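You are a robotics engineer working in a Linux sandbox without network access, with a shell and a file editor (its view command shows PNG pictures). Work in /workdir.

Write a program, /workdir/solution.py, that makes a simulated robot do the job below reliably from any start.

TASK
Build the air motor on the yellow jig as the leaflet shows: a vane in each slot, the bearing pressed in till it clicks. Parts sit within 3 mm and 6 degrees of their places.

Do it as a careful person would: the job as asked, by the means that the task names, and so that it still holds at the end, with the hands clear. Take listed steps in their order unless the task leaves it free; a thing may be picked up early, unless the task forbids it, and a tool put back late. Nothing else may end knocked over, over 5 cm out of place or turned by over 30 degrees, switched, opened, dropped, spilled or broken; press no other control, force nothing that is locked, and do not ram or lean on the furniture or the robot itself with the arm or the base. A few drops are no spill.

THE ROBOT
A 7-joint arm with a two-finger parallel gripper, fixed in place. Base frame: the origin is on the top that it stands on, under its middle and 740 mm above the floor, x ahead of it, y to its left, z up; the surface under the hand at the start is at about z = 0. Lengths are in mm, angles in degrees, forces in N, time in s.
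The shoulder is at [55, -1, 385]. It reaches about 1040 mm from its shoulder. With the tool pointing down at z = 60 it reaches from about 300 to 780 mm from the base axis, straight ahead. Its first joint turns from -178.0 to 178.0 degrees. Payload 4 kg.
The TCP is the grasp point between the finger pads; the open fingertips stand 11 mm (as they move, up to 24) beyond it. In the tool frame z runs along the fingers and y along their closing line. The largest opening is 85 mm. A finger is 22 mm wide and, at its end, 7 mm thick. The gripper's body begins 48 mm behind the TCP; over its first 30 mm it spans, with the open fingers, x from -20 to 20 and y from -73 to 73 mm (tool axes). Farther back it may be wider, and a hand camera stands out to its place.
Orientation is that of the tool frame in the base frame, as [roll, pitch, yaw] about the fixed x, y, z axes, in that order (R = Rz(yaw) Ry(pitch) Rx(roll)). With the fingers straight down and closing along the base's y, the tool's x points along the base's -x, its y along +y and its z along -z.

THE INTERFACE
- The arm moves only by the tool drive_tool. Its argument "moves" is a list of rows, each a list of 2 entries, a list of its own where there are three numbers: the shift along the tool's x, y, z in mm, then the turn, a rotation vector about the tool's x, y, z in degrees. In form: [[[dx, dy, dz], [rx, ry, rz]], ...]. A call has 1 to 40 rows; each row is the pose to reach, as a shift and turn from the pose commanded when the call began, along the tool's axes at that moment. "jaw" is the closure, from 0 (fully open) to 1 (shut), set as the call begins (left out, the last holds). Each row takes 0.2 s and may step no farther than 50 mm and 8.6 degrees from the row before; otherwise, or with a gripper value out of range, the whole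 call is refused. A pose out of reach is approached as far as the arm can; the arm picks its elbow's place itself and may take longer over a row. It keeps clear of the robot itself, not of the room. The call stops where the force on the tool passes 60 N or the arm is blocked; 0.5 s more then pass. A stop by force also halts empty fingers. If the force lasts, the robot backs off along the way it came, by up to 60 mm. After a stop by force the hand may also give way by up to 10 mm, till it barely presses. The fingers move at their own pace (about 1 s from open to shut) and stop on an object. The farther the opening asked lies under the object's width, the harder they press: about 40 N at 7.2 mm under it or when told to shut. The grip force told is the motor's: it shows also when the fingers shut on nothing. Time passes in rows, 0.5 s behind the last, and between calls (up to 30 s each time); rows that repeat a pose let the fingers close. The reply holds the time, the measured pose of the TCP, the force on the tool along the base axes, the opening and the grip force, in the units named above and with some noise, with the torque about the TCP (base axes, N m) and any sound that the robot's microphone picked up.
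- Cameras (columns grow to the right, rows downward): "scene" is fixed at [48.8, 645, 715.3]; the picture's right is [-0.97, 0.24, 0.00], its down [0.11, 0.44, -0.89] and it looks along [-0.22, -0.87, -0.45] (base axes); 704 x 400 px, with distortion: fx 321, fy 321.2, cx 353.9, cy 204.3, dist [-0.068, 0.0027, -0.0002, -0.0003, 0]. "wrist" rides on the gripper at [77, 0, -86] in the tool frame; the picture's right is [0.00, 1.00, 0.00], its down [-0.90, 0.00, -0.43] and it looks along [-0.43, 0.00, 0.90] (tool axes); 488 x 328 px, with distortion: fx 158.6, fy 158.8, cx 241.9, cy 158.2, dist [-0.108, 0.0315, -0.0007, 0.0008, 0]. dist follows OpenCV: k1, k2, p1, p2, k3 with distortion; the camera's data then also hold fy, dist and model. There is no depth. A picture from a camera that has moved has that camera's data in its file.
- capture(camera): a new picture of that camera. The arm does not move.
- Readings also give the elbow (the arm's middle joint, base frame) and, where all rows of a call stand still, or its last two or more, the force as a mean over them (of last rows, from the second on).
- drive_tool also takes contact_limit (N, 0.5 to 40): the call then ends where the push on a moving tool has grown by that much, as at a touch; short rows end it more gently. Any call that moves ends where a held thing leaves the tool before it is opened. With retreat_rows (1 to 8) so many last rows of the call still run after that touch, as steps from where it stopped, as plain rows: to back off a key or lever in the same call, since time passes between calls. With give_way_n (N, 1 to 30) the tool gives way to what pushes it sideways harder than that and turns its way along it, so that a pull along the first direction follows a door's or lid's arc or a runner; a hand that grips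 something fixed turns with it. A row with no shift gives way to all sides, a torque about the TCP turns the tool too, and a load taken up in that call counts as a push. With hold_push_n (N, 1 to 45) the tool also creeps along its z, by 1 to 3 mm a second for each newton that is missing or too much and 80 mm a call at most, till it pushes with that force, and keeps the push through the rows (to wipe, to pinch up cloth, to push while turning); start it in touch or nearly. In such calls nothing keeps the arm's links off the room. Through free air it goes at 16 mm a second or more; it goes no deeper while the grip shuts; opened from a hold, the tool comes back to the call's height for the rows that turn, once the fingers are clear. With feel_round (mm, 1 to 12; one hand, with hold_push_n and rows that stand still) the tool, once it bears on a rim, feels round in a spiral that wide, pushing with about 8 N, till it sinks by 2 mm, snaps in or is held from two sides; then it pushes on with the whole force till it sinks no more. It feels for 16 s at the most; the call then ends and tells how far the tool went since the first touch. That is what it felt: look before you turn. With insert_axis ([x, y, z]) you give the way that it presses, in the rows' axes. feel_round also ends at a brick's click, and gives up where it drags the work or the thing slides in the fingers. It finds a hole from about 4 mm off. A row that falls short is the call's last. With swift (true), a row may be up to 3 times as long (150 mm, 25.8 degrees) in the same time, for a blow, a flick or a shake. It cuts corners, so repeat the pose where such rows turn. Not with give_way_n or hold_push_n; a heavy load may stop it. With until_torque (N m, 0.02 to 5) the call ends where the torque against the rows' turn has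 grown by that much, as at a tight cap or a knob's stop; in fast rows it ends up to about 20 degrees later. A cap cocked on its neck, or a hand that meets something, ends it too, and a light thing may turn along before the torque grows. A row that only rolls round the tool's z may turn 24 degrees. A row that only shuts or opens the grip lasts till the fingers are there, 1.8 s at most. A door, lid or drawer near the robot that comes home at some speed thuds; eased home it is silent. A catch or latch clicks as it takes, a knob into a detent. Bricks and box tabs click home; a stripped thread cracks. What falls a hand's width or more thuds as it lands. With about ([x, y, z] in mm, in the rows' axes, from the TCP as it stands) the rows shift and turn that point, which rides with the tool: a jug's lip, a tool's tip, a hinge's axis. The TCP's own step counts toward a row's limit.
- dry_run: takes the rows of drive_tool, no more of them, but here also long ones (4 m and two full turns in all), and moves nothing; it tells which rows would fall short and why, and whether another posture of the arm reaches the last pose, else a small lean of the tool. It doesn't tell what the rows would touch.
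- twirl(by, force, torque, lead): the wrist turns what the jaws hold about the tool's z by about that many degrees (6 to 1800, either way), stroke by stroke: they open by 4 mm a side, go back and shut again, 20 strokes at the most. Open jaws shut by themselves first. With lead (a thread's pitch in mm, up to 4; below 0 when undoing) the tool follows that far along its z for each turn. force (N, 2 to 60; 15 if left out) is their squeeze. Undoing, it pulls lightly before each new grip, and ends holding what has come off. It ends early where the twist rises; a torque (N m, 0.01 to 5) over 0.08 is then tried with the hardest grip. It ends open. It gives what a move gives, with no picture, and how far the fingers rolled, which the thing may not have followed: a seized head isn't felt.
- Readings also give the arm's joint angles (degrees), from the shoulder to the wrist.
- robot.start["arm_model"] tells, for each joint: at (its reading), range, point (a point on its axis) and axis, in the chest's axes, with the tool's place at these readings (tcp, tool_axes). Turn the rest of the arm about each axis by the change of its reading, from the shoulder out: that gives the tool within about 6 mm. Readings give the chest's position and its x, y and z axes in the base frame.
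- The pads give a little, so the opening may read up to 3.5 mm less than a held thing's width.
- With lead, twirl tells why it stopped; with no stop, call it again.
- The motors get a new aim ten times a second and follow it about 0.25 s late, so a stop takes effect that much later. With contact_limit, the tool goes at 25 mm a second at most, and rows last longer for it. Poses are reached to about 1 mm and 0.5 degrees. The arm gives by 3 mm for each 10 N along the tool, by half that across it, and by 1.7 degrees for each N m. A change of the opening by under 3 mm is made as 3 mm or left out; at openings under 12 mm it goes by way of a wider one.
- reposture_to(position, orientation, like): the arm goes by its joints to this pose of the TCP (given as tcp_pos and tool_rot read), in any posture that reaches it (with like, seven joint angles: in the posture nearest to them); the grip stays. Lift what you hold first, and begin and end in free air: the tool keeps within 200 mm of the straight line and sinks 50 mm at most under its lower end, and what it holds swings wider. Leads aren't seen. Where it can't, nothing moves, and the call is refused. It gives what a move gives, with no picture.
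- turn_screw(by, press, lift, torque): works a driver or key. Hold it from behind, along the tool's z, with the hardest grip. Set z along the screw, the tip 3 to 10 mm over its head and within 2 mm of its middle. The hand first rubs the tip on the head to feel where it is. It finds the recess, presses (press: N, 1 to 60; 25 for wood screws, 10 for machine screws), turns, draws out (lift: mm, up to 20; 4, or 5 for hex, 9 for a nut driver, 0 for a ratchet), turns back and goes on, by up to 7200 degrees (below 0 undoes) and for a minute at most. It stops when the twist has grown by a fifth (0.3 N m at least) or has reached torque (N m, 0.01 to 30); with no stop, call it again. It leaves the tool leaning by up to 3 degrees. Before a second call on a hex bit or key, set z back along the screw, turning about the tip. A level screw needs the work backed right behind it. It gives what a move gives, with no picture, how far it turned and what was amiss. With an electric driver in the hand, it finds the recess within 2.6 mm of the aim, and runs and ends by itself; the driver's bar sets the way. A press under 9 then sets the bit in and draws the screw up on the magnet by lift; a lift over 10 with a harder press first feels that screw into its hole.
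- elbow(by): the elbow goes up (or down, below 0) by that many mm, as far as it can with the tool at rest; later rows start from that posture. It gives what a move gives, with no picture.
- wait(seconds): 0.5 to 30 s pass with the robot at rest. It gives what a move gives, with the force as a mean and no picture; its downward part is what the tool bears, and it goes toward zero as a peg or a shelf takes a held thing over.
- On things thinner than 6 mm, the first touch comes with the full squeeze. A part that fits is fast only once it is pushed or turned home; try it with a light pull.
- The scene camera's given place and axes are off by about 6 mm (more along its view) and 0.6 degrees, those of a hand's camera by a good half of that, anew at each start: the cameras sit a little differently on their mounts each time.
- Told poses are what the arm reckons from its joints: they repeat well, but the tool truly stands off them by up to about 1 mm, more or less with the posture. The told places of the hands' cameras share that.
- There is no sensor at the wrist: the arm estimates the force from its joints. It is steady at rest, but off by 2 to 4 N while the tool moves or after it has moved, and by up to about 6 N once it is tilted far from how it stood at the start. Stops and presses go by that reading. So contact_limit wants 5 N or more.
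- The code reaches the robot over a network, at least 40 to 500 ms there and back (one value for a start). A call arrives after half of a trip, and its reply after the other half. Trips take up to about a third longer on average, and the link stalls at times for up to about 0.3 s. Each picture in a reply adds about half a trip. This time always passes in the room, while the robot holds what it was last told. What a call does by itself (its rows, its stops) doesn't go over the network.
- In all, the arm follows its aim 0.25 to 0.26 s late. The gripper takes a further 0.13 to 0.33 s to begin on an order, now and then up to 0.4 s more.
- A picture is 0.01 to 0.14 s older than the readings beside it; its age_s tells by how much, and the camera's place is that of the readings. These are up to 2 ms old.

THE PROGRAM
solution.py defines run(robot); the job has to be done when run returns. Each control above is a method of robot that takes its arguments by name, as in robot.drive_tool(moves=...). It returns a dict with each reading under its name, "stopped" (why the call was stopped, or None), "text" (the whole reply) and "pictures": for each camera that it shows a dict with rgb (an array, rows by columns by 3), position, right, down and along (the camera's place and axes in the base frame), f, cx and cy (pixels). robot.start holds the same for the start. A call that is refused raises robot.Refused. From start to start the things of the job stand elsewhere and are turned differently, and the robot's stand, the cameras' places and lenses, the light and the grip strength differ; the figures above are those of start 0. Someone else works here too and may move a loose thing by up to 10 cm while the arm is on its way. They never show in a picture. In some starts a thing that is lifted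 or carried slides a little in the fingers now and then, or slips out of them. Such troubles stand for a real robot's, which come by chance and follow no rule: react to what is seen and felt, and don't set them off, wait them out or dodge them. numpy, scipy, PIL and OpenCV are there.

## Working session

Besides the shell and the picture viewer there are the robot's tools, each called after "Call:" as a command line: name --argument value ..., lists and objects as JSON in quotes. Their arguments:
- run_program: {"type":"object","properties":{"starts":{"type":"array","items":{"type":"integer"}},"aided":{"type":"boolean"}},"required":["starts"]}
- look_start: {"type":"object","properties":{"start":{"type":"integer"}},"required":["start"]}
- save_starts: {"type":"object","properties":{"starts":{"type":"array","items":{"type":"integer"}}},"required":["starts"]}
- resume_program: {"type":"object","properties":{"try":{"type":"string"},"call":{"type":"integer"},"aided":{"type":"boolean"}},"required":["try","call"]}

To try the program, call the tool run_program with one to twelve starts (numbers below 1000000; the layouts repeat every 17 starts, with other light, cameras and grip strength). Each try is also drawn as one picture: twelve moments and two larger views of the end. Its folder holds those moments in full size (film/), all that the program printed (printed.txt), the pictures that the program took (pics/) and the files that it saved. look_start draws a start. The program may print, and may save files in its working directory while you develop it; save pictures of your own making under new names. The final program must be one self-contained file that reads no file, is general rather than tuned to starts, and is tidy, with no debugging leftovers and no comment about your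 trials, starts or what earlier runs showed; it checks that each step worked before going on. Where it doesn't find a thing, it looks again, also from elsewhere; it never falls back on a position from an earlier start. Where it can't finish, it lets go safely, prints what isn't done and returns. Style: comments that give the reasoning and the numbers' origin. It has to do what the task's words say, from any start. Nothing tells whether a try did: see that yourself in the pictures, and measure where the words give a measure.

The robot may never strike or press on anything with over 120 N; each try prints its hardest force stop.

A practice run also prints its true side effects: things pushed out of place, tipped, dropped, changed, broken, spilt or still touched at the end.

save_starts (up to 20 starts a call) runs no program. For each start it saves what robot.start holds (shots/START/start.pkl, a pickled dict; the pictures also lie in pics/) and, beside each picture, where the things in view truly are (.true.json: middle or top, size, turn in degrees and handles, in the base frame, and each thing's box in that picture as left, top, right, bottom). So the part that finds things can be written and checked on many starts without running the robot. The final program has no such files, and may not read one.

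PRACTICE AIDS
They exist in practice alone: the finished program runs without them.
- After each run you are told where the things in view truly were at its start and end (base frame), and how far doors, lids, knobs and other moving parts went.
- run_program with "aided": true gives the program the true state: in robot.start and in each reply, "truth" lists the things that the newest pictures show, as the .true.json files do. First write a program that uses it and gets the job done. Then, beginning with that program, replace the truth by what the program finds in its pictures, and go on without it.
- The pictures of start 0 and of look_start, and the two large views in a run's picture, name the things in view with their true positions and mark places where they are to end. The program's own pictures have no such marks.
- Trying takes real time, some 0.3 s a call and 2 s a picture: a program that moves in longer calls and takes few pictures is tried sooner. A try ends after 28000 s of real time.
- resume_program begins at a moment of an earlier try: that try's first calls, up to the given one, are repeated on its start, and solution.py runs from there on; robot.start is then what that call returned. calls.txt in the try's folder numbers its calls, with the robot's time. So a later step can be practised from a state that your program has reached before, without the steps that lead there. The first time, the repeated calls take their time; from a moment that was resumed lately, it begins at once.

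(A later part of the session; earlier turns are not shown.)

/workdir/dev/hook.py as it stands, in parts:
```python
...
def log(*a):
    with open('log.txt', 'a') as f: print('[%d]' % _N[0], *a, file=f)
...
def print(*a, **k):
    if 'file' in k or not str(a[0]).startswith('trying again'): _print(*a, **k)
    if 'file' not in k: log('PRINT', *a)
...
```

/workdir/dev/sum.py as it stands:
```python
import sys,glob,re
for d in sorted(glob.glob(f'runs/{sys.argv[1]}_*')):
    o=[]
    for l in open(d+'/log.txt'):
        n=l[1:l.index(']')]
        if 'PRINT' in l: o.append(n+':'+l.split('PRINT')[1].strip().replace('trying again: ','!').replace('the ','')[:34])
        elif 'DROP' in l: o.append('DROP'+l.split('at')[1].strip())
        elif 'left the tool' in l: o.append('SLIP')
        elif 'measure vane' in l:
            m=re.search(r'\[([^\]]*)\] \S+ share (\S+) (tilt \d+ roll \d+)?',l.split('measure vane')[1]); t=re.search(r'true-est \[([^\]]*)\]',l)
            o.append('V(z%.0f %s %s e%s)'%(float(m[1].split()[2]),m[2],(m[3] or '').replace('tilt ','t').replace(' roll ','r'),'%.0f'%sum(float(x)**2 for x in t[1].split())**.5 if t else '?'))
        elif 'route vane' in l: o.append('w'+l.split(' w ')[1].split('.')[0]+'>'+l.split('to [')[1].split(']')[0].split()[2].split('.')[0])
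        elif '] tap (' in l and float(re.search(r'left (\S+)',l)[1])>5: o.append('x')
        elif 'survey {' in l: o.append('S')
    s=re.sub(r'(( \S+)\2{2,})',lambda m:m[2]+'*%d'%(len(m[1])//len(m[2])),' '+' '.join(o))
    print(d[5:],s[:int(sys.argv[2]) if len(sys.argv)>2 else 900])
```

Call:
run_program --starts '[45,105,106,107,108,109,110,111,112,113,114,115]' --aided true

```text
start 45: the program ran to its end; ended at 1434 s after 617 calls; force stops 0; side effects: none; picture: runs/060_start45/film.png
truly, at the start (base frame, mm): slotted rotor middle [451.0, 175.0, 38.0], turned 68.0 degrees; motor cylinder middle [291.0, -107.0, 19.0], turned -58.0 degrees; fibre vane middle [590.0, -10.0, 25.0], turned 90.0 degrees; fibre vane middle [626.0, -10.0, 25.0], turned 90.0 degrees; fibre vane middle [662.0, -10.0, 25.0], turned 90.0 degrees; fibre vane middle [698.0, -10.0, 25.0], turned 90.0 degrees; fibre vane middle [734.0, -10.0, 25.0], turned 90.0 degrees; fibre vane middle [770.0, -10.0, 25.0], turned 90.0 degrees; end plate middle [792.0, 176.0, 8.0], turned -160.0 degrees; rotor bearing middle [668.0, -120.0, 4.0], turned 109.0 degrees; vane rack middle [680.0, -10.0, 10.0], turned 0.0 degrees
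truly, at the end (base frame, mm): slotted rotor middle [450.0, 40.0, 58.0], turned 120.0 degrees; motor cylinder middle [450.0, 40.0, 61.0], turned 1.0 degrees; end plate middle [450.0, 40.0, 88.0], turned 2.0 degrees; rotor bearing middle [450.0, 40.0, 92.0], turned 140.0 degrees; rotor block middle [250.0, 100.0, 15.0], turned 0.0 degrees; vane rack middle [679.0, -10.0, 10.0], turned 0.0 degrees; leaflet middle [501.0, 369.0, 133.0], turned 4.0 degrees
All parts are in, and the bearing has clicked.

start 105: the program ran to its end; ended at 727 s after 307 calls; force stops 0; side effects: none; picture: runs/060_start105/film.png
truly, at the start (base frame, mm): slotted rotor middle [104.0, -249.0, 38.0], turned 101.0 degrees; motor cylinder middle [16.0, -390.0, 19.0], turned 179.0 degrees; fibre vane middle [216.0, -632.0, 25.0], turned -9.0 degrees; fibre vane middle [210.0, -667.0, 25.0], turned -9.0 degrees; fibre vane middle [204.0, -703.0, 25.0], turned -9.0 degrees; fibre vane middle [199.0, -738.0, 25.0], turned -9.0 degrees; fibre vane middle [193.0, -774.0, 25.0], turned -9.0 degrees; fibre vane middle [187.0, -809.0, 25.0], turned -9.0 degrees; end plate middle [288.0, -408.0, 8.0], turned -165.0 degrees; rotor bearing middle [102.0, -344.0, 4.0], turned 78.0 degrees
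truly, at the end (base frame, mm): slotted rotor middle [140.0, -450.0, 58.0], turned -31.0 degrees; motor cylinder middle [140.0, -450.0, 61.0], turned -90.0 degrees; end plate middle [140.0, -451.0, 88.0], turned -90.0 degrees; rotor bearing middle [140.0, -451.0, 92.0], turned 131.0 degrees; rotor block middle [200.0, -250.0, 15.0], turned -90.0 degrees; vane rack middle [201.0, -721.0, 10.0], turned -99.0 degrees; leaflet middle [484.0, -461.0, 133.0], turned -91.0 degrees
All parts are in, and the bearing has clicked.

start 106: the program ran to its end; ended at 576 s after 228 calls; force stops 0; side effects: none; picture: runs/060_start106/film.png
truly, at the start (base frame, mm): slotted rotor middle [403.0, -97.0, 38.0], turned 35.0 degrees; motor cylinder middle [353.0, -239.0, 19.0], turned -158.0 degrees; fibre vane middle [497.0, -273.0, 25.0], turned 22.0 degrees; fibre vane middle [510.0, -307.0, 25.0], turned 22.0 degrees; fibre vane middle [524.0, -340.0, 25.0], turned 22.0 degrees; fibre vane middle [537.0, -374.0, 25.0], turned 22.0 degrees; fibre vane middle [550.0, -407.0, 25.0], turned 22.0 degrees; fibre vane middle [564.0, -441.0, 25.0], turned 22.0 degrees; end plate middle [476.0, 65.0, 8.0], turned -46.0 degrees; rotor bearing middle [502.0, -458.0, 4.0], turned -45.0 degrees; rotor block middle [389.0, 36.0, 15.0], turned -45.0 degrees; leaflet middle [703.0, 102.0, 133.0], turned -44.0 degrees
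truly, at the end (base frame, mm): slotted rotor middle [488.0, -149.0, 58.0], turned 77.0 degrees; motor cylinder middle [488.0, -148.0, 61.0], turned -46.0 degrees; end plate middle [488.0, -149.0, 88.0], turned -46.0 degrees; rotor bearing middle [488.0, -149.0, 92.0], turned -58.0 degrees; rotor block middle [389.0, 36.0, 15.0], turned -45.0 degrees; vane rack middle [530.0, -357.0, 10.0], turned -68.0 degrees; leaflet middle [703.0, 102.0, 133.0], turned -44.0 degrees
All parts are in, and the bearing has clicked.

start 107: the program ran to its end; ended at 519 s after 239 calls; force stops 0; side effects: none; picture: runs/060_start107/film.png
truly, at the start (base frame, mm): slotted rotor middle [326.0, -293.0, 38.0], turned 115.0 degrees; motor cylinder middle [469.0, -137.0, 19.0], turned 68.0 degrees; fibre vane middle [523.0, -403.0, 25.0], turned 70.0 degrees; fibre vane middle [557.0, -415.0, 25.0], turned 70.0 degrees; fibre vane middle [590.0, -428.0, 25.0], turned 70.0 degrees; fibre vane middle [624.0, -440.0, 25.0], turned 70.0 degrees; fibre vane middle [658.0, -453.0, 25.0], turned 70.0 degrees; fibre vane middle [692.0, -465.0, 25.0], turned 70.0 degrees; end plate middle [360.0, -382.0, 8.0], turned 68.0 degrees; rotor bearing middle [638.0, -315.0, 4.0], turned 116.0 degrees
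truly, at the end (base frame, mm): slotted rotor middle [453.0, -255.0, 58.0], turned -166.0 degrees; motor cylinder middle [452.0, -254.0, 61.0], turned -45.0 degrees; end plate middle [453.0, -255.0, 88.0], turned -45.0 degrees; rotor bearing middle [453.0, -255.0, 92.0], turned 112.0 degrees; rotor block middle [354.0, -71.0, 15.0], turned -45.0 degrees; vane rack middle [607.0, -434.0, 10.0], turned -20.0 degrees; leaflet middle [730.0, -142.0, 133.0], turned -49.0 degrees
All parts are in, and the bearing has clicked.

start 108: the program ran to its end; ended at 514 s after 228 calls; force stops 0; side effects: none; picture: runs/060_start108/film.png
truly, at the start (base frame, mm): slotted rotor middle [538.0, -81.0, 38.0], turned -15.0 degrees; motor cylinder middle [522.0, 16.0, 19.0], turned -157.0 degrees; fibre vane middle [449.0, -213.0, 25.0], turned 59.0 degrees; fibre vane middle [480.0, -232.0, 25.0], turned 59.0 degrees; fibre vane middle [541.0, -269.0, 25.0], turned 59.0 degrees; fibre vane middle [572.0, -288.0, 25.0], turned 59.0 degrees; end plate middle [344.0, -130.0, 8.0], turned 80.0 degrees; rotor bearing middle [561.0, -157.0, 4.0], turned -95.0 degrees; vane rack middle [526.0, -260.0, 10.0], turned -31.0 degrees
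truly, at the end (base frame, mm): slotted rotor middle [417.0, -78.0, 58.0], turned 16.0 degrees; motor cylinder middle [417.0, -78.0, 61.0], turned -45.0 degrees; end plate middle [418.0, -78.0, 88.0], turned -45.0 degrees; rotor bearing middle [418.0, -78.0, 92.0], turned -92.0 degrees; rotor block middle [318.0, 106.0, 15.0], turned -45.0 degrees; vane rack middle [526.0, -258.0, 10.0], turned -30.0 degrees; leaflet middle [578.0, 202.0, 133.0], turned -39.0 degrees
All parts are in, and the bearing has clicked.

start 109: the program ran to its end; ended at 614 s after 261 calls; force stops 0; side effects: none; picture: runs/060_start109/film.png
truly, at the start (base frame, mm): slotted rotor middle [523.0, -176.0, 38.0], turned 174.0 degrees; motor cylinder middle [237.0, -252.0, 19.0], turned 65.0 degrees; end plate middle [361.0, -422.0, 8.0], turned 121.0 degrees; rotor bearing middle [572.0, -283.0, 4.0], turned -173.0 degrees
truly, at the end (base frame, mm): slotted rotor middle [453.0, -255.0, 58.0], turned -104.0 degrees; motor cylinder middle [453.0, -255.0, 61.0], turned -46.0 degrees; end plate middle [453.0, -255.0, 88.0], turned -45.0 degrees; rotor bearing middle [453.0, -255.0, 92.0], turned 173.0 degrees; rotor block middle [354.0, -71.0, 15.0], turned -45.0 degrees; leaflet middle [736.0, -155.0, 133.0], turned -43.0 degrees; vane rack middle [635.0, -431.0, 10.0], turned -20.0 degrees
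All parts are in, and the bearing has clicked.

start 110: the program ran to its end; ended at 639 s after 274 calls; force stops 0; side effects: none; picture: runs/060_start110/film.png
truly, at the start (base frame, mm): slotted rotor middle [260.0, -130.0, 38.0], turned 61.0 degrees; motor cylinder middle [144.0, -153.0, 19.0], turned 80.0 degrees; fibre vane middle [449.0, -288.0, 25.0], turned 45.0 degrees; fibre vane middle [475.0, -313.0, 25.0], turned 45.0 degrees; fibre vane middle [500.0, -339.0, 25.0], turned 45.0 degrees; fibre vane middle [526.0, -364.0, 25.0], turned 45.0 degrees; fibre vane middle [551.0, -390.0, 25.0], turned 45.0 degrees; fibre vane middle [577.0, -415.0, 25.0], turned 45.0 degrees; end plate middle [437.0, -84.0, 8.0], turned -155.0 degrees; rotor bearing middle [302.0, -264.0, 4.0], turned 64.0 degrees; leaflet middle [526.0, 88.0, 133.0], turned -40.0 degrees; rotor block middle [283.0, 0.0, 15.0], turned -45.0 degrees
truly, at the end (base frame, mm): slotted rotor middle [382.0, -184.0, 58.0], turned 136.0 degrees; motor cylinder middle [382.0, -184.0, 61.0], turned -45.0 degrees; end plate middle [382.0, -184.0, 88.0], turned -44.0 degrees; rotor bearing middle [382.0, -184.0, 92.0], turned 78.0 degrees; rotor block middle [283.0, 0.0, 15.0], turned -45.0 degrees; vane rack middle [513.0, -351.0, 10.0], turned -45.0 degrees; leaflet middle [526.0, 88.0, 133.0], turned -40.0 degrees
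All parts are in, and the bearing has clicked.

start 111: the program ran to its end; ended at 610 s after 247 calls; force stops 0; side effects: none; picture: runs/060_start111/film.png
truly, at the start (base frame, mm): slotted rotor middle [591.0, -278.0, 18.0], turned -124.0 degrees; motor cylinder middle [362.0, -192.0, 19.0], turned 38.0 degrees; fibre vane middle [508.0, -423.0, 25.0], turned 78.0 degrees; fibre vane middle [543.0, -430.0, 25.0], turned 78.0 degrees; fibre vane middle [578.0, -437.0, 25.0], turned 78.0 degrees; fibre vane middle [613.0, -445.0, 25.0], turned 78.0 degrees; fibre vane middle [649.0, -452.0, 25.0], turned 78.0 degrees; fibre vane middle [684.0, -460.0, 25.0], turned 78.0 degrees; end plate middle [504.0, -117.0, 8.0], turned 16.0 degrees; rotor bearing middle [695.0, -311.0, 4.0], turned 74.0 degrees; leaflet middle [742.0, -25.0, 133.0], turned -40.0 degrees; rotor block middle [389.0, -35.0, 15.0], turned -45.0 degrees
truly, at the end (base frame, mm): slotted rotor middle [488.0, -219.0, 58.0], turned 15.0 degrees; motor cylinder middle [488.0, -219.0, 61.0], turned -45.0 degrees; end plate middle [488.0, -220.0, 88.0], turned -45.0 degrees; rotor bearing middle [488.0, -220.0, 92.0], turned 79.0 degrees; rotor block middle [389.0, -35.0, 15.0], turned -45.0 degrees; vane rack middle [595.0, -441.0, 10.0], turned -12.0 degrees; leaflet middle [742.0, -25.0, 133.0], turned -40.0 degrees
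All parts are in, and the bearing has clicked.

start 112: the program ran to its end; ended at 546 s after 234 calls; force stops 0; side effects: none; picture: runs/060_start112/film.png
truly, at the start (base frame, mm): slotted rotor middle [335.0, -148.0, 38.0], turned 55.0 degrees; motor cylinder middle [436.0, -39.0, 19.0], turned -163.0 degrees; fibre vane middle [350.0, -279.0, 25.0], turned 73.0 degrees; fibre vane middle [488.0, -321.0, 25.0], turned 73.0 degrees; fibre vane middle [522.0, -331.0, 25.0], turned 73.0 degrees; end plate middle [563.0, -155.0, 8.0], turned 38.0 degrees; rotor bearing middle [668.0, -355.0, 4.0], turned -27.0 degrees; vane rack middle [436.0, -305.0, 10.0], turned -17.0 degrees
truly, at the end (base frame, mm): slotted rotor middle [417.0, -148.0, 58.0], turned 134.0 degrees; motor cylinder middle [418.0, -148.0, 61.0], turned -45.0 degrees; end plate middle [417.0, -148.0, 88.0], turned -45.0 degrees; rotor bearing middle [417.0, -148.0, 92.0], turned -26.0 degrees; vane rack middle [436.0, -305.0, 10.0], turned -17.0 degrees; rotor block middle [318.0, 35.0, 15.0], turned -45.0 degrees; leaflet middle [705.0, 39.0, 133.0], turned -43.0 degrees
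All parts are in, and the bearing has clicked.

start 113: the program ran to its end; ended at 555 s after 248 calls; force stops 0; side effects: none; picture: runs/060_start113/film.png
truly, at the start (base frame, mm): slotted rotor middle [451.0, 175.0, 38.0], turned 68.0 degrees; motor cylinder middle [291.0, -107.0, 19.0], turned -58.0 degrees; fibre vane middle [590.0, -10.0, 25.0], turned 90.0 degrees; fibre vane middle [626.0, -10.0, 25.0], turned 90.0 degrees; fibre vane middle [662.0, -10.0, 25.0], turned 90.0 degrees; fibre vane middle [698.0, -10.0, 25.0], turned 90.0 degrees; fibre vane middle [734.0, -10.0, 25.0], turned 90.0 degrees; end plate middle [792.0, 176.0, 8.0], turned -160.0 degrees; rotor bearing middle [668.0, -120.0, 4.0], turned 109.0 degrees; leaflet middle [501.0, 369.0, 133.0], turned 4.0 degrees; rotor block middle [250.0, 100.0, 15.0], turned 0.0 degrees; vane rack middle [680.0, -10.0, 10.0], turned 0.0 degrees
truly, at the end (base frame, mm): slotted rotor middle [450.0, 40.0, 58.0], turned 121.0 degrees; motor cylinder middle [450.0, 40.0, 61.0], turned 1.0 degrees; end plate middle [450.0, 40.0, 88.0], turned 1.0 degrees; rotor bearing middle [450.0, 40.0, 92.0], turned 116.0 degrees; rotor block middle [250.0, 100.0, 15.0], turned 0.0 degrees; vane rack middle [679.0, -10.0, 10.0], turned 0.0 degrees; leaflet middle [501.0, 369.0, 133.0], turned 4.0 degrees
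Not done: a vane stands out of its slot by over 3 mm, and can't be tucked in.
All parts are in, and the bearing has clicked.

start 114: the program ran to its end; ended at 596 s after 268 calls; force stops 0; side effects: none; picture: runs/060_start114/film.png
truly, at the start (base frame, mm): slotted rotor middle [597.0, -254.0, 38.0], turned 72.0 degrees; motor cylinder middle [273.0, -223.0, 19.0], turned -160.0 degrees; fibre vane middle [511.0, -388.0, 25.0], turned 55.0 degrees; fibre vane middle [541.0, -408.0, 25.0], turned 55.0 degrees; fibre vane middle [570.0, -429.0, 25.0], turned 55.0 degrees; fibre vane middle [600.0, -449.0, 25.0], turned 55.0 degrees; fibre vane middle [630.0, -470.0, 25.0], turned 55.0 degrees; fibre vane middle [659.0, -490.0, 25.0], turned 55.0 degrees; end plate middle [484.0, -317.0, 8.0], turned -133.0 degrees; rotor bearing middle [413.0, -400.0, 4.0], turned -133.0 degrees; rotor block middle [318.0, -35.0, 15.0], turned -45.0 degrees; vane rack middle [585.0, -439.0, 10.0], turned -35.0 degrees
truly, at the end (base frame, mm): slotted rotor middle [417.0, -219.0, 58.0], turned 136.0 degrees; motor cylinder middle [417.0, -219.0, 61.0], turned -45.0 degrees; end plate middle [417.0, -219.0, 88.0], turned -44.0 degrees; rotor bearing middle [417.0, -219.0, 92.0], turned -106.0 degrees; rotor block middle [318.0, -35.0, 15.0], turned -45.0 degrees; leaflet middle [629.0, -4.0, 133.0], turned -48.0 degrees; vane rack middle [585.0, -439.0, 10.0], turned -35.0 degrees
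All parts are in, and the bearing has clicked.

start 115: the program ran to its end; ended at 665 s after 244 calls; force stops 0; side effects: none; picture: runs/060_start115/film.png
truly, at the start (base frame, mm): slotted rotor middle [294.0, 76.0, 38.0], turned -33.0 degrees; motor cylinder middle [303.0, -163.0, 19.0], turned -140.0 degrees; end plate middle [512.0, -488.0, 8.0], turned -67.0 degrees; rotor bearing middle [778.0, -220.0, 4.0], turned 103.0 degrees; vane rack middle [572.0, -277.0, 10.0], turned -21.0 degrees
truly, at the end (base frame, mm): slotted rotor middle [488.0, -149.0, 58.0], turned -45.0 degrees; motor cylinder middle [487.0, -148.0, 61.0], turned -44.0 degrees; end plate middle [489.0, -149.0, 88.0], turned -46.0 degrees; rotor bearing middle [489.0, -149.0, 92.0], turned 102.0 degrees; vane rack middle [571.0, -277.0, 10.0], turned -21.0 degrees; rotor block middle [389.0, 35.0, 15.0], turned -45.0 degrees; leaflet middle [681.0, 70.0, 133.0], turned -31.0 degrees
All parts are in, and the bearing has clicked.
```

```bash
cd /workdir; python3 dev/sum.py 060 1500; echo; grep -v '  rest' runs/060_start113/log.txt | grep -E 'motor|tap|route|turn|PRINT' | cut -c1-230; echo; for d in runs/060_*; do echo -n "${d:9} "; grep '] motor' $d/log.txt | tail -1 | sed 's/.*| V//'; done
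```

```text
060_start105  S w3>49*3 w10>6 V(z25 0.95  e1) w3>49 w10>6 V(z25 0.97  e1) w3>49 w10>71 80:All parts are in, and bearing has 
060_start106  S w3>49*4 w10>71 w10>71 62:All parts are in, and bearing has 
060_start107  S w3>49*4 w10>71 w10>71 x x 62:All parts are in, and bearing has 
060_start108  S w3>49 x x w3>49*3 w10>71 w10>71 SLIP 62:All parts are in, and bearing has 
060_start109  S w3>49*3 w10>6 V(z25 0.92  e0) w3>49 w10>71 w10>71 70:All parts are in, and bearing has 
060_start110  S w3>49*4 w10>71 SLIP 46:!stopped in row 14: held thing lef V(z25 0.34  e36) S V(z2 0.92 t90r0 e1) w10>71 w10>71 80:All parts are in, and bearing has 
060_start111  S w3>49*3 x w3>49 w10>71 w10>71 63:All parts are in, and bearing has 
060_start112  S w3>49*4 w10>71 w10>71 67:All parts are in, and bearing has 
060_start113  S w3>49*5 w10>71 56:Not done: a vane stands out of its 66:All parts are in, and bearing has 
060_start114  S 23:!fingers didn't shut on cylinder S w3>49*4 w10>71 w10>71 76:All parts are in, and bearing has 
060_start115  S w3>49*4 w10>71 w10>71 68:All parts are in, and bearing has 
060_start45  S w3>49 SLIP 30:!stopped in row 11: held thing lef V(z20 0.52 t90r0 e52) S V(z2 0.98 t90r0 e2) w10>1 V(z2 0.96 t90r0 e1) w10>109 55:!fingers met something on way to v V(z2 0.99 t90r0 e1) V(z2 0.97 t90r0 e2) w10>1 V(z2 0.92 t90r0 e2) w10>109 w3>49 SLIP 80:!stopped in row 15: held thing lef V(z20 0.30 t90r0 e?) S V(z19 0.78  e?) w3>49 w3>49 SLIP 102:!stopped in row 7: held thing left V(z19 0.55  e?) S V(z5 0.52 t90r90 e?) V(z30 0.49 t90r0 e?) V(z20 0.41 t90r0 e?) V(z20 0.50 t90r0 e?) S V(z5 0.52 t90r90 e?) V(z34 0.33 t90r90 e?) V(z28 0.52 t90r90 e?) V(z30 0.37 t90r0 e?) w3>49 x w3>49 w3>49 S V(z5 0.55 t90r90 e1) V(z30 0.54 t90r0 e172) V(z20 0.36 t90r0 e80) V(z0 0.49 t90r90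 e175) S V(z5 0.60 t90r90 e1) w3>71 x*3 208:All parts are in, and bearing has 

[18] route rotor w 35.4 56 to [449.8  40.1  20. ] [(-2, 0), (69, 0)]
[23] route cylinder w 54 74 to [449.8  40.1  42. ] [(12, -10), (39, -10)]
[28] motor [-0.1 -0.3] yaw 0.6 share 0.89 litter 0 [] | V 
[30] route vane w 3.0 14.0 to [456.   51.   49.8] [(-88, 0), (53, 0)]
[30] tap (0.0, 0.0) z 50 left -0.2 F [-0.3 -0.2 -0.2]
[32] motor [-0.  -0.5] yaw 0.2 share 0.88 litter 0 ['60:12.9'] | V 60:12.5
[34] route vane w 3.0 14.0 to [443.4  50.8  49.8] [(-90, 0), (-68, 0)]
[34] tap (0.0, 0.0) z 50 left -0.2 F [ 0.1 -0.9  1.4]
[36] motor [-0.2 -0.4] yaw 0.3 share 0.87 litter 0 ['60:13.2', '120:12.7'] | V 60:12.5 121:13.0
[38] route vane w 3.0 14.0 to [462.4  40.   49.8] [(-88, 0), (-5, 0)]
[38] tap (0.0, 0.0) z 50 left -0.2 F [ 0.5  0.1 -0.1]
[40] motor [-0.1 -0.6] yaw 0.1 share 0.92 litter 0 ['0:14.9', '60:12.4', '120:12.7'] | V 60:12.5 121:13.0 359:15.0
[40] turn -60 w 9.6 err [ 0.2  0.  -0.7] F [0.8, -0.8, 0.8] [0.03, 0.1, -0.02]
[40]   turned [ 0.5 -0.3 -0.8] 0.2 F [0.1, -0.2, -0.4] [-0.19, -0.16, -0.04]
[40]   turned [ 0.7 -0.2 -0.9] 0.2 F [0.2, -0.6, -0.6] [-0.13, -0.27, -0.05]
[42] motor [ 0.2 -0.6] yaw -0.8 share 0.87 litter 0 ['359:14.2', '59:12.7', '299:12.9'] | V 56:13.0 300:13.9 359:14.0
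[44] route vane w 3.0 14.0 to [443.7  50.9  49.8] [(-90, 0), (-69, 0)]
[44] tap (0.0, 0.0) z 50 left -0.1 F [0.2 0.8 2.9]
[46] motor [ 0.4 -0.5] yaw -0.8 share 0.90 litter 0 ['359:13.7', '59:12.7', '119:15.9', '299:12.4'] | V 56:13.0 119:16.1 300:13.9 359:14.0
[48] route vane w 3.0 14.0 to [437.3  40.   49.8] [(-90, 0), (-7, 0)]
[48] tap (0.0, 0.0) z 50 left -0.1 F [ 0.6 -0.1  1. ]
[50] motor [ 0.5 -0.7] yaw -0.6 share 0.90 litter 0 ['359:13.4', '59:12.9', '119:13.4', '179:12.9', '299:12.7'] | V 56:13.0 119:16.1 180:12.0 300:13.9 359:14.0
[52] route vane w 10.0 22 to [443.6  28.8  71. ] [(1, 10), (-35, 10)]
[52] tap (0.0, 0.0) z 71 left -0.8 F [ 0.9  0.6 -0.8]
[54] motor [ 0.4 -0.6] yaw -0.9 share 0.84 litter 0 ['359:13.7', '59:12.9', '119:16.7', '179:13.2', '239:13.4', '299:12.7'] | V 56:13.0 119:16.1 180:12.0 240:13.9 300:13.9 359:14.0
[54] turn 61 w 9.6 err [ 0.2  0.3 -0.6] F [0.0, -0.6, 0.7] [-0.08, 0.01, -0.05]
[54]   turned [ 0.3 -0.2 -0.4] 0.1 F [0.3, -0.1, -0.5] [-0.18, 0.03, -0.05]
[54]   turned [ 0.2  0.  -0.4] 0.3 F [0.0, 0.7, -1.1] [-0.06, 0.02, -0.11]
[56] motor [ 0.6 -0.1] yaw 1.3 share 0.91 litter 0 ['1:14.4', '61:14.9', '121:13.9', '181:15.9', '241:12.9', '301:13.2'] | V 3:15.0 59:16.1 119:13.9 180:16.0 242:12.5 306:13.6
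[56] PRINT Not done: a vane stands out of its slot by over 3 mm, and can't be tucked in.
[58] route end plate w 32.8 46 to [449.8  40.1  80. ] [(-55, 20), (115, 20)]
[63] route bearing w 26 40 to [449.8  40.1  93.3] [(5, 0), (-6, 0)]
[66] PRINT All parts are in, and the bearing has clicked.

start105  59:13.0 116:12.5 175:13.0 239:12.5 302:13.9 359:13.0
start106  2:13.5 60:12.4 123:12.4 183:12.0 240:13.6 301:14.3
start107  59:13.3 117:12.6 179:12.7 236:13.3 300:13.3 357:13.5
start108  1:14.1 63:12.6 119:12.4 177:12.7 238:12.4 302:12.4
start109  0:11.3 60:12.6 122:13.2 179:14.1 244:13.6 301:13.6
start110  61:12.6 120:13.3 180:12.7 239:13.3 302:12.4 359:12.7
start111  0:12.7 62:12.4 119:12.6 179:12.7 234:13.3 299:13.3
start112  60:12.4 122:12.4 182:13.5 237:12.4 295:12.6 357:13.5
start113  3:15.0 59:16.1 119:13.9 180:16.0 242:12.5 306:13.6
start114  2:13.5 62:13.6 122:13.3 180:12.7 238:12.4 301:13.3
start115  60:12.6 121:13.3 178:13.5 240:13.3 298:13.6 358:12.7
start45  5:15.0 62:12.5 118:13.0 173:13.0 238:13.9 304:13.9
```

```bash
cd /workdir && cat > dev/t70.py <<'E'
import glob,re,numpy as np,collections
rows=[]; fin=[]
def V(l):
    return [(int(a),float(b)) for a,b in re.findall(r'(\d+):([\d.]+)(?![\d.]*@)',l.split('| V')[1])] if '| V' in l else None
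for f in sorted(glob.glob('runs/0[4-6]*/log.txt')):
    prev=None; last=None; taps=[]; route=None; turned=False
    for l in open(f):
        if '] motor' in l:
            v=V(l)
            if v is None: continue
            if prev is not None and route and len(v)==len(prev)+1 and not turned and taps:
                new=[x for x in v if all(abs((x[0]-y[0]+180)%360-180)>25 for y in prev)]
                if len(new)==1: rows.append((f[5:16].replace('start',''),route,round(new[0][0]/60)%6*60,new[0][1],taps))
            prev=v; last=v; taps=[]; route=None; turned=False
        elif 'route vane' in l:
            route=(l.split(' w ')[1].split('.')[0],l.split('to [')[1].split(']')[0].split()[2].split('.')[0],l.split('] [')[1].strip())
        elif '] tap (' in l: taps.append(l.split('] tap ')[1].strip())
        elif '] turn ' in l: turned=True
    if last and len(last)==6: fin.append((max(r for a,r in last),f[5:17]))
for rel in ('49','71'):
  for a in range(0,360,60):
    r=np.array([x[3] for x in rows if x[1][1]==rel and x[2]==a])
    if len(r): print(rel,a,len(r),'mean %.2f'%r.mean(),np.histogram(r,[10,12,13,14,14.7,15.6,20])[0])
print(len(fin),sorted(fin)[::-1][:14])
for x in rows:
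    if x[3]>14.6: print(x)
E
python3 dev/t70.py | cut -c1-200; ls runs/060_start113 | head -80 | tr '\n' ' '; grep -n 'vane' shots/0/pics/*.true.json | head -3
```

```text
49 0 87 mean 13.30 [ 0 45 25  6  4  7]
49 60 138 mean 13.11 [ 0 77 45  5  7  4]
49 120 137 mean 13.38 [ 2 51 62  8  4 10]
49 180 86 mean 13.38 [ 0 41 20 15  3  7]
71 0 4 mean 12.93 [0 2 2 0 0 0]
71 60 1 mean 12.40 [0 1 0 0 0 0]
71 120 3 mean 14.80 [0 1 1 0 0 1]
71 180 4 mean 13.45 [0 2 1 0 1 0]
71 240 69 mean 13.37 [ 1 16 41  9  2  0]
71 300 63 mean 13.20 [ 0 24 31  8  0  0]
99 [(18.7, '047_start69/'), (18.4, '049_start67/'), (17.5, '049_start72/'), (17.0, '042_start33/'), (16.5, '048_start76/'), (16.4, '048_start78/'), (16.3, '047_start53/'), (16.3, '042_start40/'), (16.
('040_22', ('3', '49', '(-73, 0), (-12, 0)]'), 180, 15.6, ['(0.0, 0.0) z 50 left -0.4 F [0.6 0.4 0.6]'])
('040_25', ('3', '49', '(83, 0), (-17, 0)]'), 180, 16.3, ['(0.0, 0.0) z 50 left -0.4 F [2.8 0.1 1.1]'])
('041_33', ('3', '49', '(81, 0), (-26, 0)]'), 180, 16.3, ['(0.0, 0.0) z 50 left 29.1 F [-0.5 -0.4  0.2]', '(0.0, -0.8) z 50 left 29.5 F [-0.8  0.2 -0.8]', '(0.0, 0.8) z 50 left 29.3 F [-0.8 -0.7  1.2]
('042_33', ('3', '49', '(80, 0), (-84, 0)]'), 120, 15.3, ['(0.0, 0.0) z 50 left 0.7 F [-2.5  0.6  3.2]'])
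('042_33', ('10', '109', '(12, 45), (64, -45)]'), 180, 17.0, ['(0.0, 0.0) z 109 left 9.6 F [ 0.9  2.5 -0.2]', '(0.0, -0.8) z 109 left 8.8 F [ 0.3  3.7 -1.6]', '(0.0, 0.8) z 109 left 9.2 F [ 1.6  3.2 -
('042_36', ('3', '49', '(73, 0), (40, 0)]'), 60, 16.5, ['(0.0, 0.0) z 50 left -0.3 F [ 1.4 -0.6  2.1]'])
('042_36', ('3', '49', '(77, 0), (-16, 0)]'), 180, 15.6, ['(0.0, 0.0) z 50 left 1.0 F [-2.6 -1.1  2.6]'])
('042_37', ('3', '49', '(69, 0), (-72, 0)]'), 120, 17.5, ['(0.0, 0.0) z 50 left -0.4 F [ 1.2 -1.3  0.6]'])
('042_37', ('3', '49', '(70, 0), (-73, 0)]'), 120, 18.4, ['(0.0, 0.0) z 50 left -0.3 F [ 0.4 -0.9  0.7]'])
('042_37', ('10', '71', '(-18, 30), (-39, 30)]'), 240, 14.8, ['(0.0, 0.0) z 71 left -0.2 F [-0.6  0.7 -0.9]'])
('042_38', ('3', '49', '(54, 0), (-89, 0)]'), 120, 17.5, ['(0.0, 0.0) z 50 left 30.2 F [ 0.5  0.3 -0.1]', '(0.0, -0.8) z 50 left 30.0 F [ 1.9  1.7 -0.6]', '(0.0, 0.8) z 50 left -0.1 F [0.9 0.7 0.1]'])
('042_39', ('3', '49', '(-68, 0), (47, 0)]'), 60, 15.5, ['(0.0, 0.0) z 50 left 0.0 F [ 2.9 -0.1  0.8]'])
('042_39', ('3', '49', '(107, 0), (-12, 0)]'), 0, 14.9, ['(0.0, 0.0) z 50 left 30.7 F [-2.9 -2.1  1.8]', '(0.0, -0.8) z 50 left -0.2 F [ 0.6 -1.1  0.5]'])
('042_40', ('3', '49', '(87, 0), (26, 0)]'), 60, 15.5, ['(0.0, 0.0) z 50 left -0.2 F [ 1.  -1.3 -0.1]'])
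('042_40', ('3', '49', '(89, 0), (-31, 0)]'), 180, 16.4, ['(0.0, 0.0) z 50 left 1.2 F [ 0.9 -0.7  8.4]'])
('042_41', ('3', '49', '(-72, 0), (-9, 0)]'), 0, 17.0, ['(0.0, 0.0) z 50 left -0.2 F [0.1 0.3 2.6]'])
('042_41', ('3', '49', '(-73, 0), (-74, 0)]'), 120, 18.4, ['(0.0, 0.0) z 50 left 1.2 F [ 0.  -0.4  1.8]'])
('042_42', ('3', '49', '(83, 0), (-19, 0)]'), 180, 14.9, ['(0.0, 0.0) z 50 left 0.8 F [2.8 0.6 2.9]'])
('043_45', ('10', '71', '(1, 0), (-31, 0)]'), 240, 14.8, ['(0.0, 0.0) z 71 left -0.8 F [-0.5  0.8 -0.9]'])
('043_46', ('3', '49', '(-84, 0), (43, 0)]'), 60, 15.5, ['(0.0, 0.0) z 50 left 0.1 F [0.1 0.5 0. ]'])
('043_49', ('3', '49', '(-89, 0), (4, 0)]'), 0, 15.6, ['(0.0, 0.0) z 50 left -0.1 F [0.  1.3 0.2]'])
('043_50', ('3', '49', '(80, 0), (-20, 0)]'), 0, 15.6, ['(0.0, 0.0) z 50 left 0.1 F [-0.3 -0.1  2.4]'])
('045_54', ('3', '49', '(67, 0), (-73, 0)]'), 120, 15.3, ['(0.0, 0.0) z 50 left -0.4 F [-2.7 -0.7 -0.3]'])
('045_55', ('3', '49', '(58, 0), (-24, 0)]'), 0, 16.3, ['(0.0, 0.0) z 50 left 0.0 F [-0.4 -0.8  0.7]'])
('045_57', ('3', '49', '(87, 0), (26, 0)]'), 60, 15.3, ['(0.0, 0.0) z 50 left 0.5 F [-0.6 -2.4  2. ]'])
('045_57', ('3', '49', '(87, 0), (-31, 0)]'), 0, 15.6, ['(0.0, 0.0) z 50 left 0.2 F [ 2.5 -0.3 -0.2]'])
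('045_60', ('3', '49', '(-61, 0), (-17, 0)]'), 0, 15.6, ['(0.0, 0.0) z 50 left -0.3 F [-0.5 -0.9 -1.4]'])
('045_61', ('3', '49', '(-69, 0), (-23, 0)]'), 180, 14.9, ['(0.0, 0.0) z 50 left -0.3 F [-1.7  1.9 -1.2]'])
('045_62', ('3', '49', '(-89, 0), (-6, 0)]'), 0, 15.0, ['(0.0, 0.0) z 50 left 0.7 F [-0.4 -0.   4.6]'])
('045_63', ('3', '49', '(-85, 0), (-77, 0)]'), 120, 17.7, ['(0.0, 0.0) z 50 left -1.0 F [-0.6 -0.6  1.7]'])
('047_53', ('3', '49', '(72, 0), (43, 0)]'), 60, 15.8, ['(0.0, 0.0) z 50 left -0.5 F [0.2 1.3 2.7]'])
('047_67', ('10', '71', '(-9, 10), (70, 10)]'), 180, 14.9, ['(0.0, 0.0) z 71 left -0.4 F [0.2 0.5 1.2]'])
('047_69', ('10', '71', '(14, 20), (10, 20)]'), 120, 18.7, ['(0.0, 0.0) z 71 left -0.2 F [-0.8  0.1  0.5]'])
('048_70', ('3', '49', '(74, 0), (44, 0)]'), 60, 14.9, ['(0.0, 0.0) z 50 left -0.3 F [-0.7  0.1 -0.1]'])
('048_70', ('3', '48', '(76, 0), (-76, 0)]'), 120, 15.5, ['(0.0, 0.0) z 48 left 0.3 F [-0.9 -1.1  3.6]'])
('048_72', ('3', '49', '(61, 0), (35, 0)]'), 60, 15.5, ['(0.0, 0.0) z 50 left -0.2 F [0.3 1.2 2.8]'])
('048_76', ('3', '49', '(77, 0), (45, 0)]'), 60, 15.8, ['(0.0, 0.0) z 51 left 0.4 F [-0.9 -0.7  0.9]'])
('048_78', ('3', '49', '(-66, 0), (39, 0)]'), 60, 15.8, ['(0.0, 0.0) z 50 left 0.1 F [ 2.2  1.  -1. ]'])
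('048_79', ('3', '49', '(-89, 0), (-68, 0)]'), 120, 16.1, ['(0.0, 0.0) z 50 left 0.2 F [-3.2 -1.3  0.1]'])
('049_72', ('3', '49', '(58, 0), (-88, 0)]'), 120, 16.5, ['(0.0, 0.0) z 50 left 0.3 F [ 0.7 -1.   3.9]'])
('053_87', ('3', '49', '(76, 0), (-17, 0)]'), 180, 16.3, ['(0.0, 0.0) z 50 left -0.1 F [-1.1  0.6  0. ]'])
('053_88', ('3', '49', '(69, 0), (-73, 0)]'), 120, 17.9, ['(0.0, 0.0) z 50 left 0.3 F [ 0.2 -0.4  0.1]'])
('058_10', ('3', '49', '(75, 0), (-15, 0)]'), 0, 15.6, ['(0.0, 0.0) z 50 left -0.5 F [ 1.3  0.2 -2.3]'])
('058_87', ('3', '49', '(74, 0), (-78, 0)]'), 120, 15.5, ['(0.0, 0.0) z 50 left -0.0 F [-1.3  0.4  1.1]'])
('059_45', ('3', '49', '(-90, 0), (-69, 0)]'), 120, 14.8, ['(0.0, 0.0) z 50 left -0.2 F [0.7 0.4 1.6]'])
('059_65', ('3', '49', '(64, 0), (38, 0)]'), 60, 15.5, ['(0.0, 0.0) z 50 left 0.0 F [-1.3  0.   0.1]'])
('059_82', ('3', '49', '(69, 0), (-20, 0)]'), 180, 14.9, ['(0.0, 0.0) z 50 left -0.1 F [-0.2 -1.8  0.4]'])
('059_87', ('3', '49', '(77, 0), (-14, 0)]'), 180, 15.6, ['(0.0, 0.0) z 50 left 29.7 F [-0.2  1.2  0. ]', '(0.0, -0.8) z 50 left 0.2 F [ 1.  -0.3 -0.3]'])
('060_10', ('3', '49', '(68, 0), (-73, 0)]'), 120, 16.1, ['(0.0, 0.0) z 50 left -0.2 F [ 3.1 -0.7  1.2]'])
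('060_11', ('3', '49', '(-88, 0), (-5, 0)]'), 0, 15.0, ['(0.0, 0.0) z 50 left -0.2 F [ 0.5  0.1 -0.1]'])
('060_11', ('3', '49', '(-90, 0), (-69, 0)]'), 120, 16.1, ['(0.0, 0.0) z 50 left -0.1 F [0.2 0.8 2.9]'])
('060_45', ('3', '49', '(-89, 0), (-5, 0)]'), 0, 15.0, ['(0.0, 0.0) z 50 left 0.3 F [-2.1 -2.   0.6]'])
calls.txt film film.png log.txt pics printed.txt snap_001_measure_jig-find_jig.pkl snap_002_measure_jig-find_jig.pkl snap_003_measure_jig-find_jig.pkl snap_004_measure_jig-find_jig.pkl snap_005_measure_jig-find_jig.pkl snap_006_measure_jig-find_jig.pkl snap_007_measure_jig-find_jig.pkl snap_008_measure_jig-find_jig.pkl snap_009_look_down_on-survey.pkl snap_010_look_down_on-survey.pkl snap_011_look_down_on-survey.pkl snap_012_look_down_on-survey.pkl snap_013_look_down_on-survey.pkl snap_014_look_down_on-survey.pkl snap_015_look_down_on-survey.pkl snap_016_look_down_on-survey.pkl snap_017_views_of-measure.pkl snap_018_views_of-measure.pkl snap_019_look_at_grip-take.pkl snap_020_views_of-measure.pkl snap_021_views_of-measure.pkl snap_022_views_of-measure.pkl snap_023_views_of-measure.pkl snap_024_look_at_grip-take.pkl snap_025_views_of-measure.pkl snap_026_views_of-measure.pkl snap_027_views_of-look_into_motor.pkl snap_028_views_of-look_into_motor.pkl snap_029_views_of-measure.pkl snap_030_views_of-measure.pkl snap_031_views_of-look_into_motor.pkl snap_032_views_of-look_into_motor.pkl snap_033_views_of-measure.pkl snap_034_views_of-measure.pkl snap_035_views_of-look_into_motor.pkl snap_036_views_of-look_into_motor.pkl snap_037_views_of-measure.pkl snap_038_views_of-measure.pkl snap_039_views_of-look_into_motor.pkl snap_040_views_of-look_into_motor.pkl snap_041_views_of-look_into_motor.pkl snap_042_views_of-look_into_motor.pkl snap_043_views_of-measure.pkl snap_044_views_of-measure.pkl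 snap_045_views_of-look_into_motor.pkl snap_046_views_of-look_into_motor.pkl snap_047_views_of-measure.pkl snap_048_views_of-measure.pkl snap_049_views_of-look_into_motor.pkl snap_050_views_of-look_into_motor.pkl snap_051_views_of-measure.pkl snap_052_views_of-measure.pkl snap_053_views_of-look_into_motor.pkl snap_054_views_of-look_into_motor.pkl snap_055_views_of-look_into_motor.pkl snap_056_views_of-look_into_motor.pkl snap_057_views_of-measure.pkl snap_058_views_of-measure.pkl snap_059_look_at_grip-take.pkl snap_060_views_of-measure.pkl snap_061_views_of-measure.pkl snap_062_views_of-measure.pkl snap_063_views_of-measure.pkl snap_064_look_at_grip-take.pkl snap_065_views_of-measure.pkl snap_066_views_of-measure.pkl solution.py 
```

```bash
cd /workdir && python3 dev/t70.py >/dev/null; ls -t dev/*.py | head -60 | tr '\n' ' '; echo; grep -l 'turn_rotor\|creep\|spin' dev/e*.py dev/x*.py 2>/dev/null; ls runs | sed 's/_start.*//' | uniq -c | tail -22 | tr '\n' ' '; ls -d runs/05[0-2]* runs/05[5-7]*
```

```text
dev/t70.py dev/t69.py dev/t68.py dev/t67.py dev/t66.py dev/t65.py dev/t64.py dev/t63.py dev/probe1.py dev/t62.py dev/t61.py dev/check.py dev/final_a.py dev/t56.py dev/e23.py dev/t60.py dev/t59.py dev/t58.py dev/t57.py dev/yaws2.py dev/e22.py dev/yaws.py dev/e21.py dev/var.py dev/t55.py dev/e20.py dev/seat.py dev/t54.py dev/t51.py dev/t53.py dev/t52.py dev/t50.py dev/t49.py dev/t48.py dev/t47.py dev/t46.py dev/t45.py dev/t44.py dev/e19.py dev/t43.py dev/t42.py dev/e18.py dev/sum2.py dev/e17.py dev/e16.py dev/t41.py dev/e15.py dev/t39.py dev/t40.py dev/t38.py dev/t37.py dev/t36.py dev/t35.py dev/t34.py dev/t33.py dev/t32.py dev/t31.py dev/t30.py dev/e14.py dev/moved2.py 
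dev/e13.py
dev/e17.py
dev/e18.py
dev/e20.py
dev/e21.py
dev/e4.py
      8 039       8 040      10 041       8 042      10 043       1 044      12 045      12 046       4 047      12 048       6 049       3 050       3 051       4 052      12 053      12 054       2 055       1 056       1 057       8 058       8 059      12 060 runs/050_start56
runs/050_start57
runs/050_start65
runs/051_start56
runs/051_start57
runs/051_start65
runs/052_start56
runs/052_start57
runs/052_start64
runs/052_start65
runs/055_start96
runs/055_start99
runs/056_start99
runs/057_start99
```

```bash
cd /workdir && sed -n 1,72p src/60_bench.py; grep -n '' runs/060_start113/calls.txt | sed -n '186,202p' | cut -c1-120
```

```text
# ---------------------------------------------------------------- what is where

# Places in the jig's frame to look down on. From 280 mm a picture covers 800 by 550 and shows
# the bearing 15 pixels wide. The second round looks from in between and farther out.
SURVEYS = ([(-220, 60), (-220, -170), (-20, -170), (-20, 80), (180, 80), (180, -170), (360, -150), (360, 80)],
           [(-300, 120), (-120, -50), (-150, -280), (80, -280), (80, -50), (80, 130), (280, -40),
            (300, -280), (440, -40)])
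LEDGES = (0.0, JIG_BASE_TOP, RACK_TOP, BLOCK_TOP, MOTOR_FACE)  # the heights that a part may land on
ENOUGH = 0.58   # a share of fitting edge points; where there is no such thing, up to half fit by chance
BOARD_AT = Pose([0, 480, 0])    # the bench's back board begins 445 behind the jig and is under 400 high
BENCH_TOP = post(Pose(), 5000.0, -1.0)
STAND = post(Pose(), STAND_R + 27.0, 300.0)     # the arm refuses to bring the hand any nearer


class Bench:
    """Knows where things were last seen, looks for them, and says which poses are free."""

    def __init__(self, arm):
        self.arm = arm
        self.jig = find_jig(arm)
        arm.tall = [Solid(self.jig @ BOARD_AT, (900, 50), 0.0, 400.0)]
        self.built = {}                 # kind: its pose in the motor
        self.guesses = {"rack": []}     # kind: where it may be, the likeliest pose first
        self.racked = set(range(6))     # the rack's slots that should still hold a vane
        self.left_at_jig = False        # a round part has left the hand there and not been seen since
        self.survey(SURVEYS[0])

    def survey(self, spots):
        """Charts the bench. The profiles are the parts' brightness from the middle outward."""
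        views = [look_down_on(self.arm, self.jig([x, y, 0.0]), 280.0) for x, y in spots]
        self.ignore_racked(views)
        chart = Chart(views, self.jig)
        shaft_end = [(4.5, 180), (6, 100), (12, 50)]

        def upright(*looks):
            return [(score, standing(*point)) for score, point in chart.round_things(*looks)]
        found = {
            ROTOR: upright(ROTOR_LEN, "grey", shaft_end)
            + [(score, lying(point + ROTOR_R * UP, SHAFT_MIDDLE, 0.0, 0.0))
               for score, point in chart.round_things(ROTOR_R, "grey", shaft_end)],
            CYLINDER: upright(CYLINDER_LEN, "grey", [(19, 20), (22, 80), (27, 150), (32, 85)])
            + upright(45.0, "grey", [(19, 160), (27, 100), (40, 80)]),      # on its side it is a bright patch
            PLATE: upright(BEARING_LEN, "red", [(27, 100), (35, 0)]),
            BEARING: upright(BEARING_LEN, "r", [(5.2, 30), (7.6, 160), (10.7, 80), (12.9, 160), (16, 90)]),
            VANE: [(score, lying(pose.p, VANE_LEN / 2, pose.yaw, 90.0)) for score, pose in
                   chart.oblong_things(chart.tinted(BEARING_LEN, 0.45, 0.15), VANE_LEN / 2, VANE_WIDTH / 2, 4)],
            "rack": chart.oblong_things(chart.tinted(RACK_TOP, 0.27, 0.15), *RACK_HALF),
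            "block": chart.oblong_things(chart.tinted(BLOCK_TOP, 0.27, 0.15), *BLOCK_HALF)}
        log('survey', {getattr(k, 'name', k): [round(s, 2) for s, p in sorted(v, key=lambda f: -f[0])[:2]] for k, v in found.items() if k not in self.built})  # dev
        self.guesses = {kind: [pose for _, pose in sorted(scored, key=lambda f: -f[0])]
                        for kind, scored in found.items()}
        if chart.leaflet:   # 420 by 328, leaning back at 54 degrees; with a margin
            sheet = chart.leaflet @ Pose(R=turn("x", 54.0)) @ Pose([0, 164, 0])
            self.arm.tall[1:] = [Solid(sheet, (210, 164), 15.0, 20.0)]

    def rack_slots(self):
        return [rack @ slot for rack in self.guesses["rack"][:1] for slot in RACK_SLOTS]

    def racked_vanes(self):
        return [slot for k, slot in enumerate(self.rack_slots()) if k in self.racked]

    def empty_slots(self):
        return [slot for k, slot in enumerate(self.rack_slots()) if k not in self.racked]

    def ignore_racked(self, views):
        """Strikes out the vanes in the rack, which would pass for vanes that have fallen."""
        for pose in self.racked_vanes():
            for view in views:
                view.ignore(pose(corners((-7.0, -3.5, RACK_TOP - RACK_FLOOR), (7.0, 3.5, VANE_LEN + 2.0))))

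186:186 416.1 s capture
187:187 419.7 s drive_tool
188:188 419.8 s capture
189:189 422.6 s drive_tool
190:190 426.0 s drive_tool
191:191 427.4 s drive_tool
192:192 430.0 s drive_tool
193:193 430.9 s drive_tool
194:194 432.1 s drive_tool
195:195 433.5 s drive_tool
196:196 436.8 s drive_tool
197:197 436.9 s capture
198:198 440.5 s drive_tool
199:199 440.6 s capture
200:200 445.1 s drive_tool
201:201 445.2 s capture
202:202 447.3 s drive_tool
```

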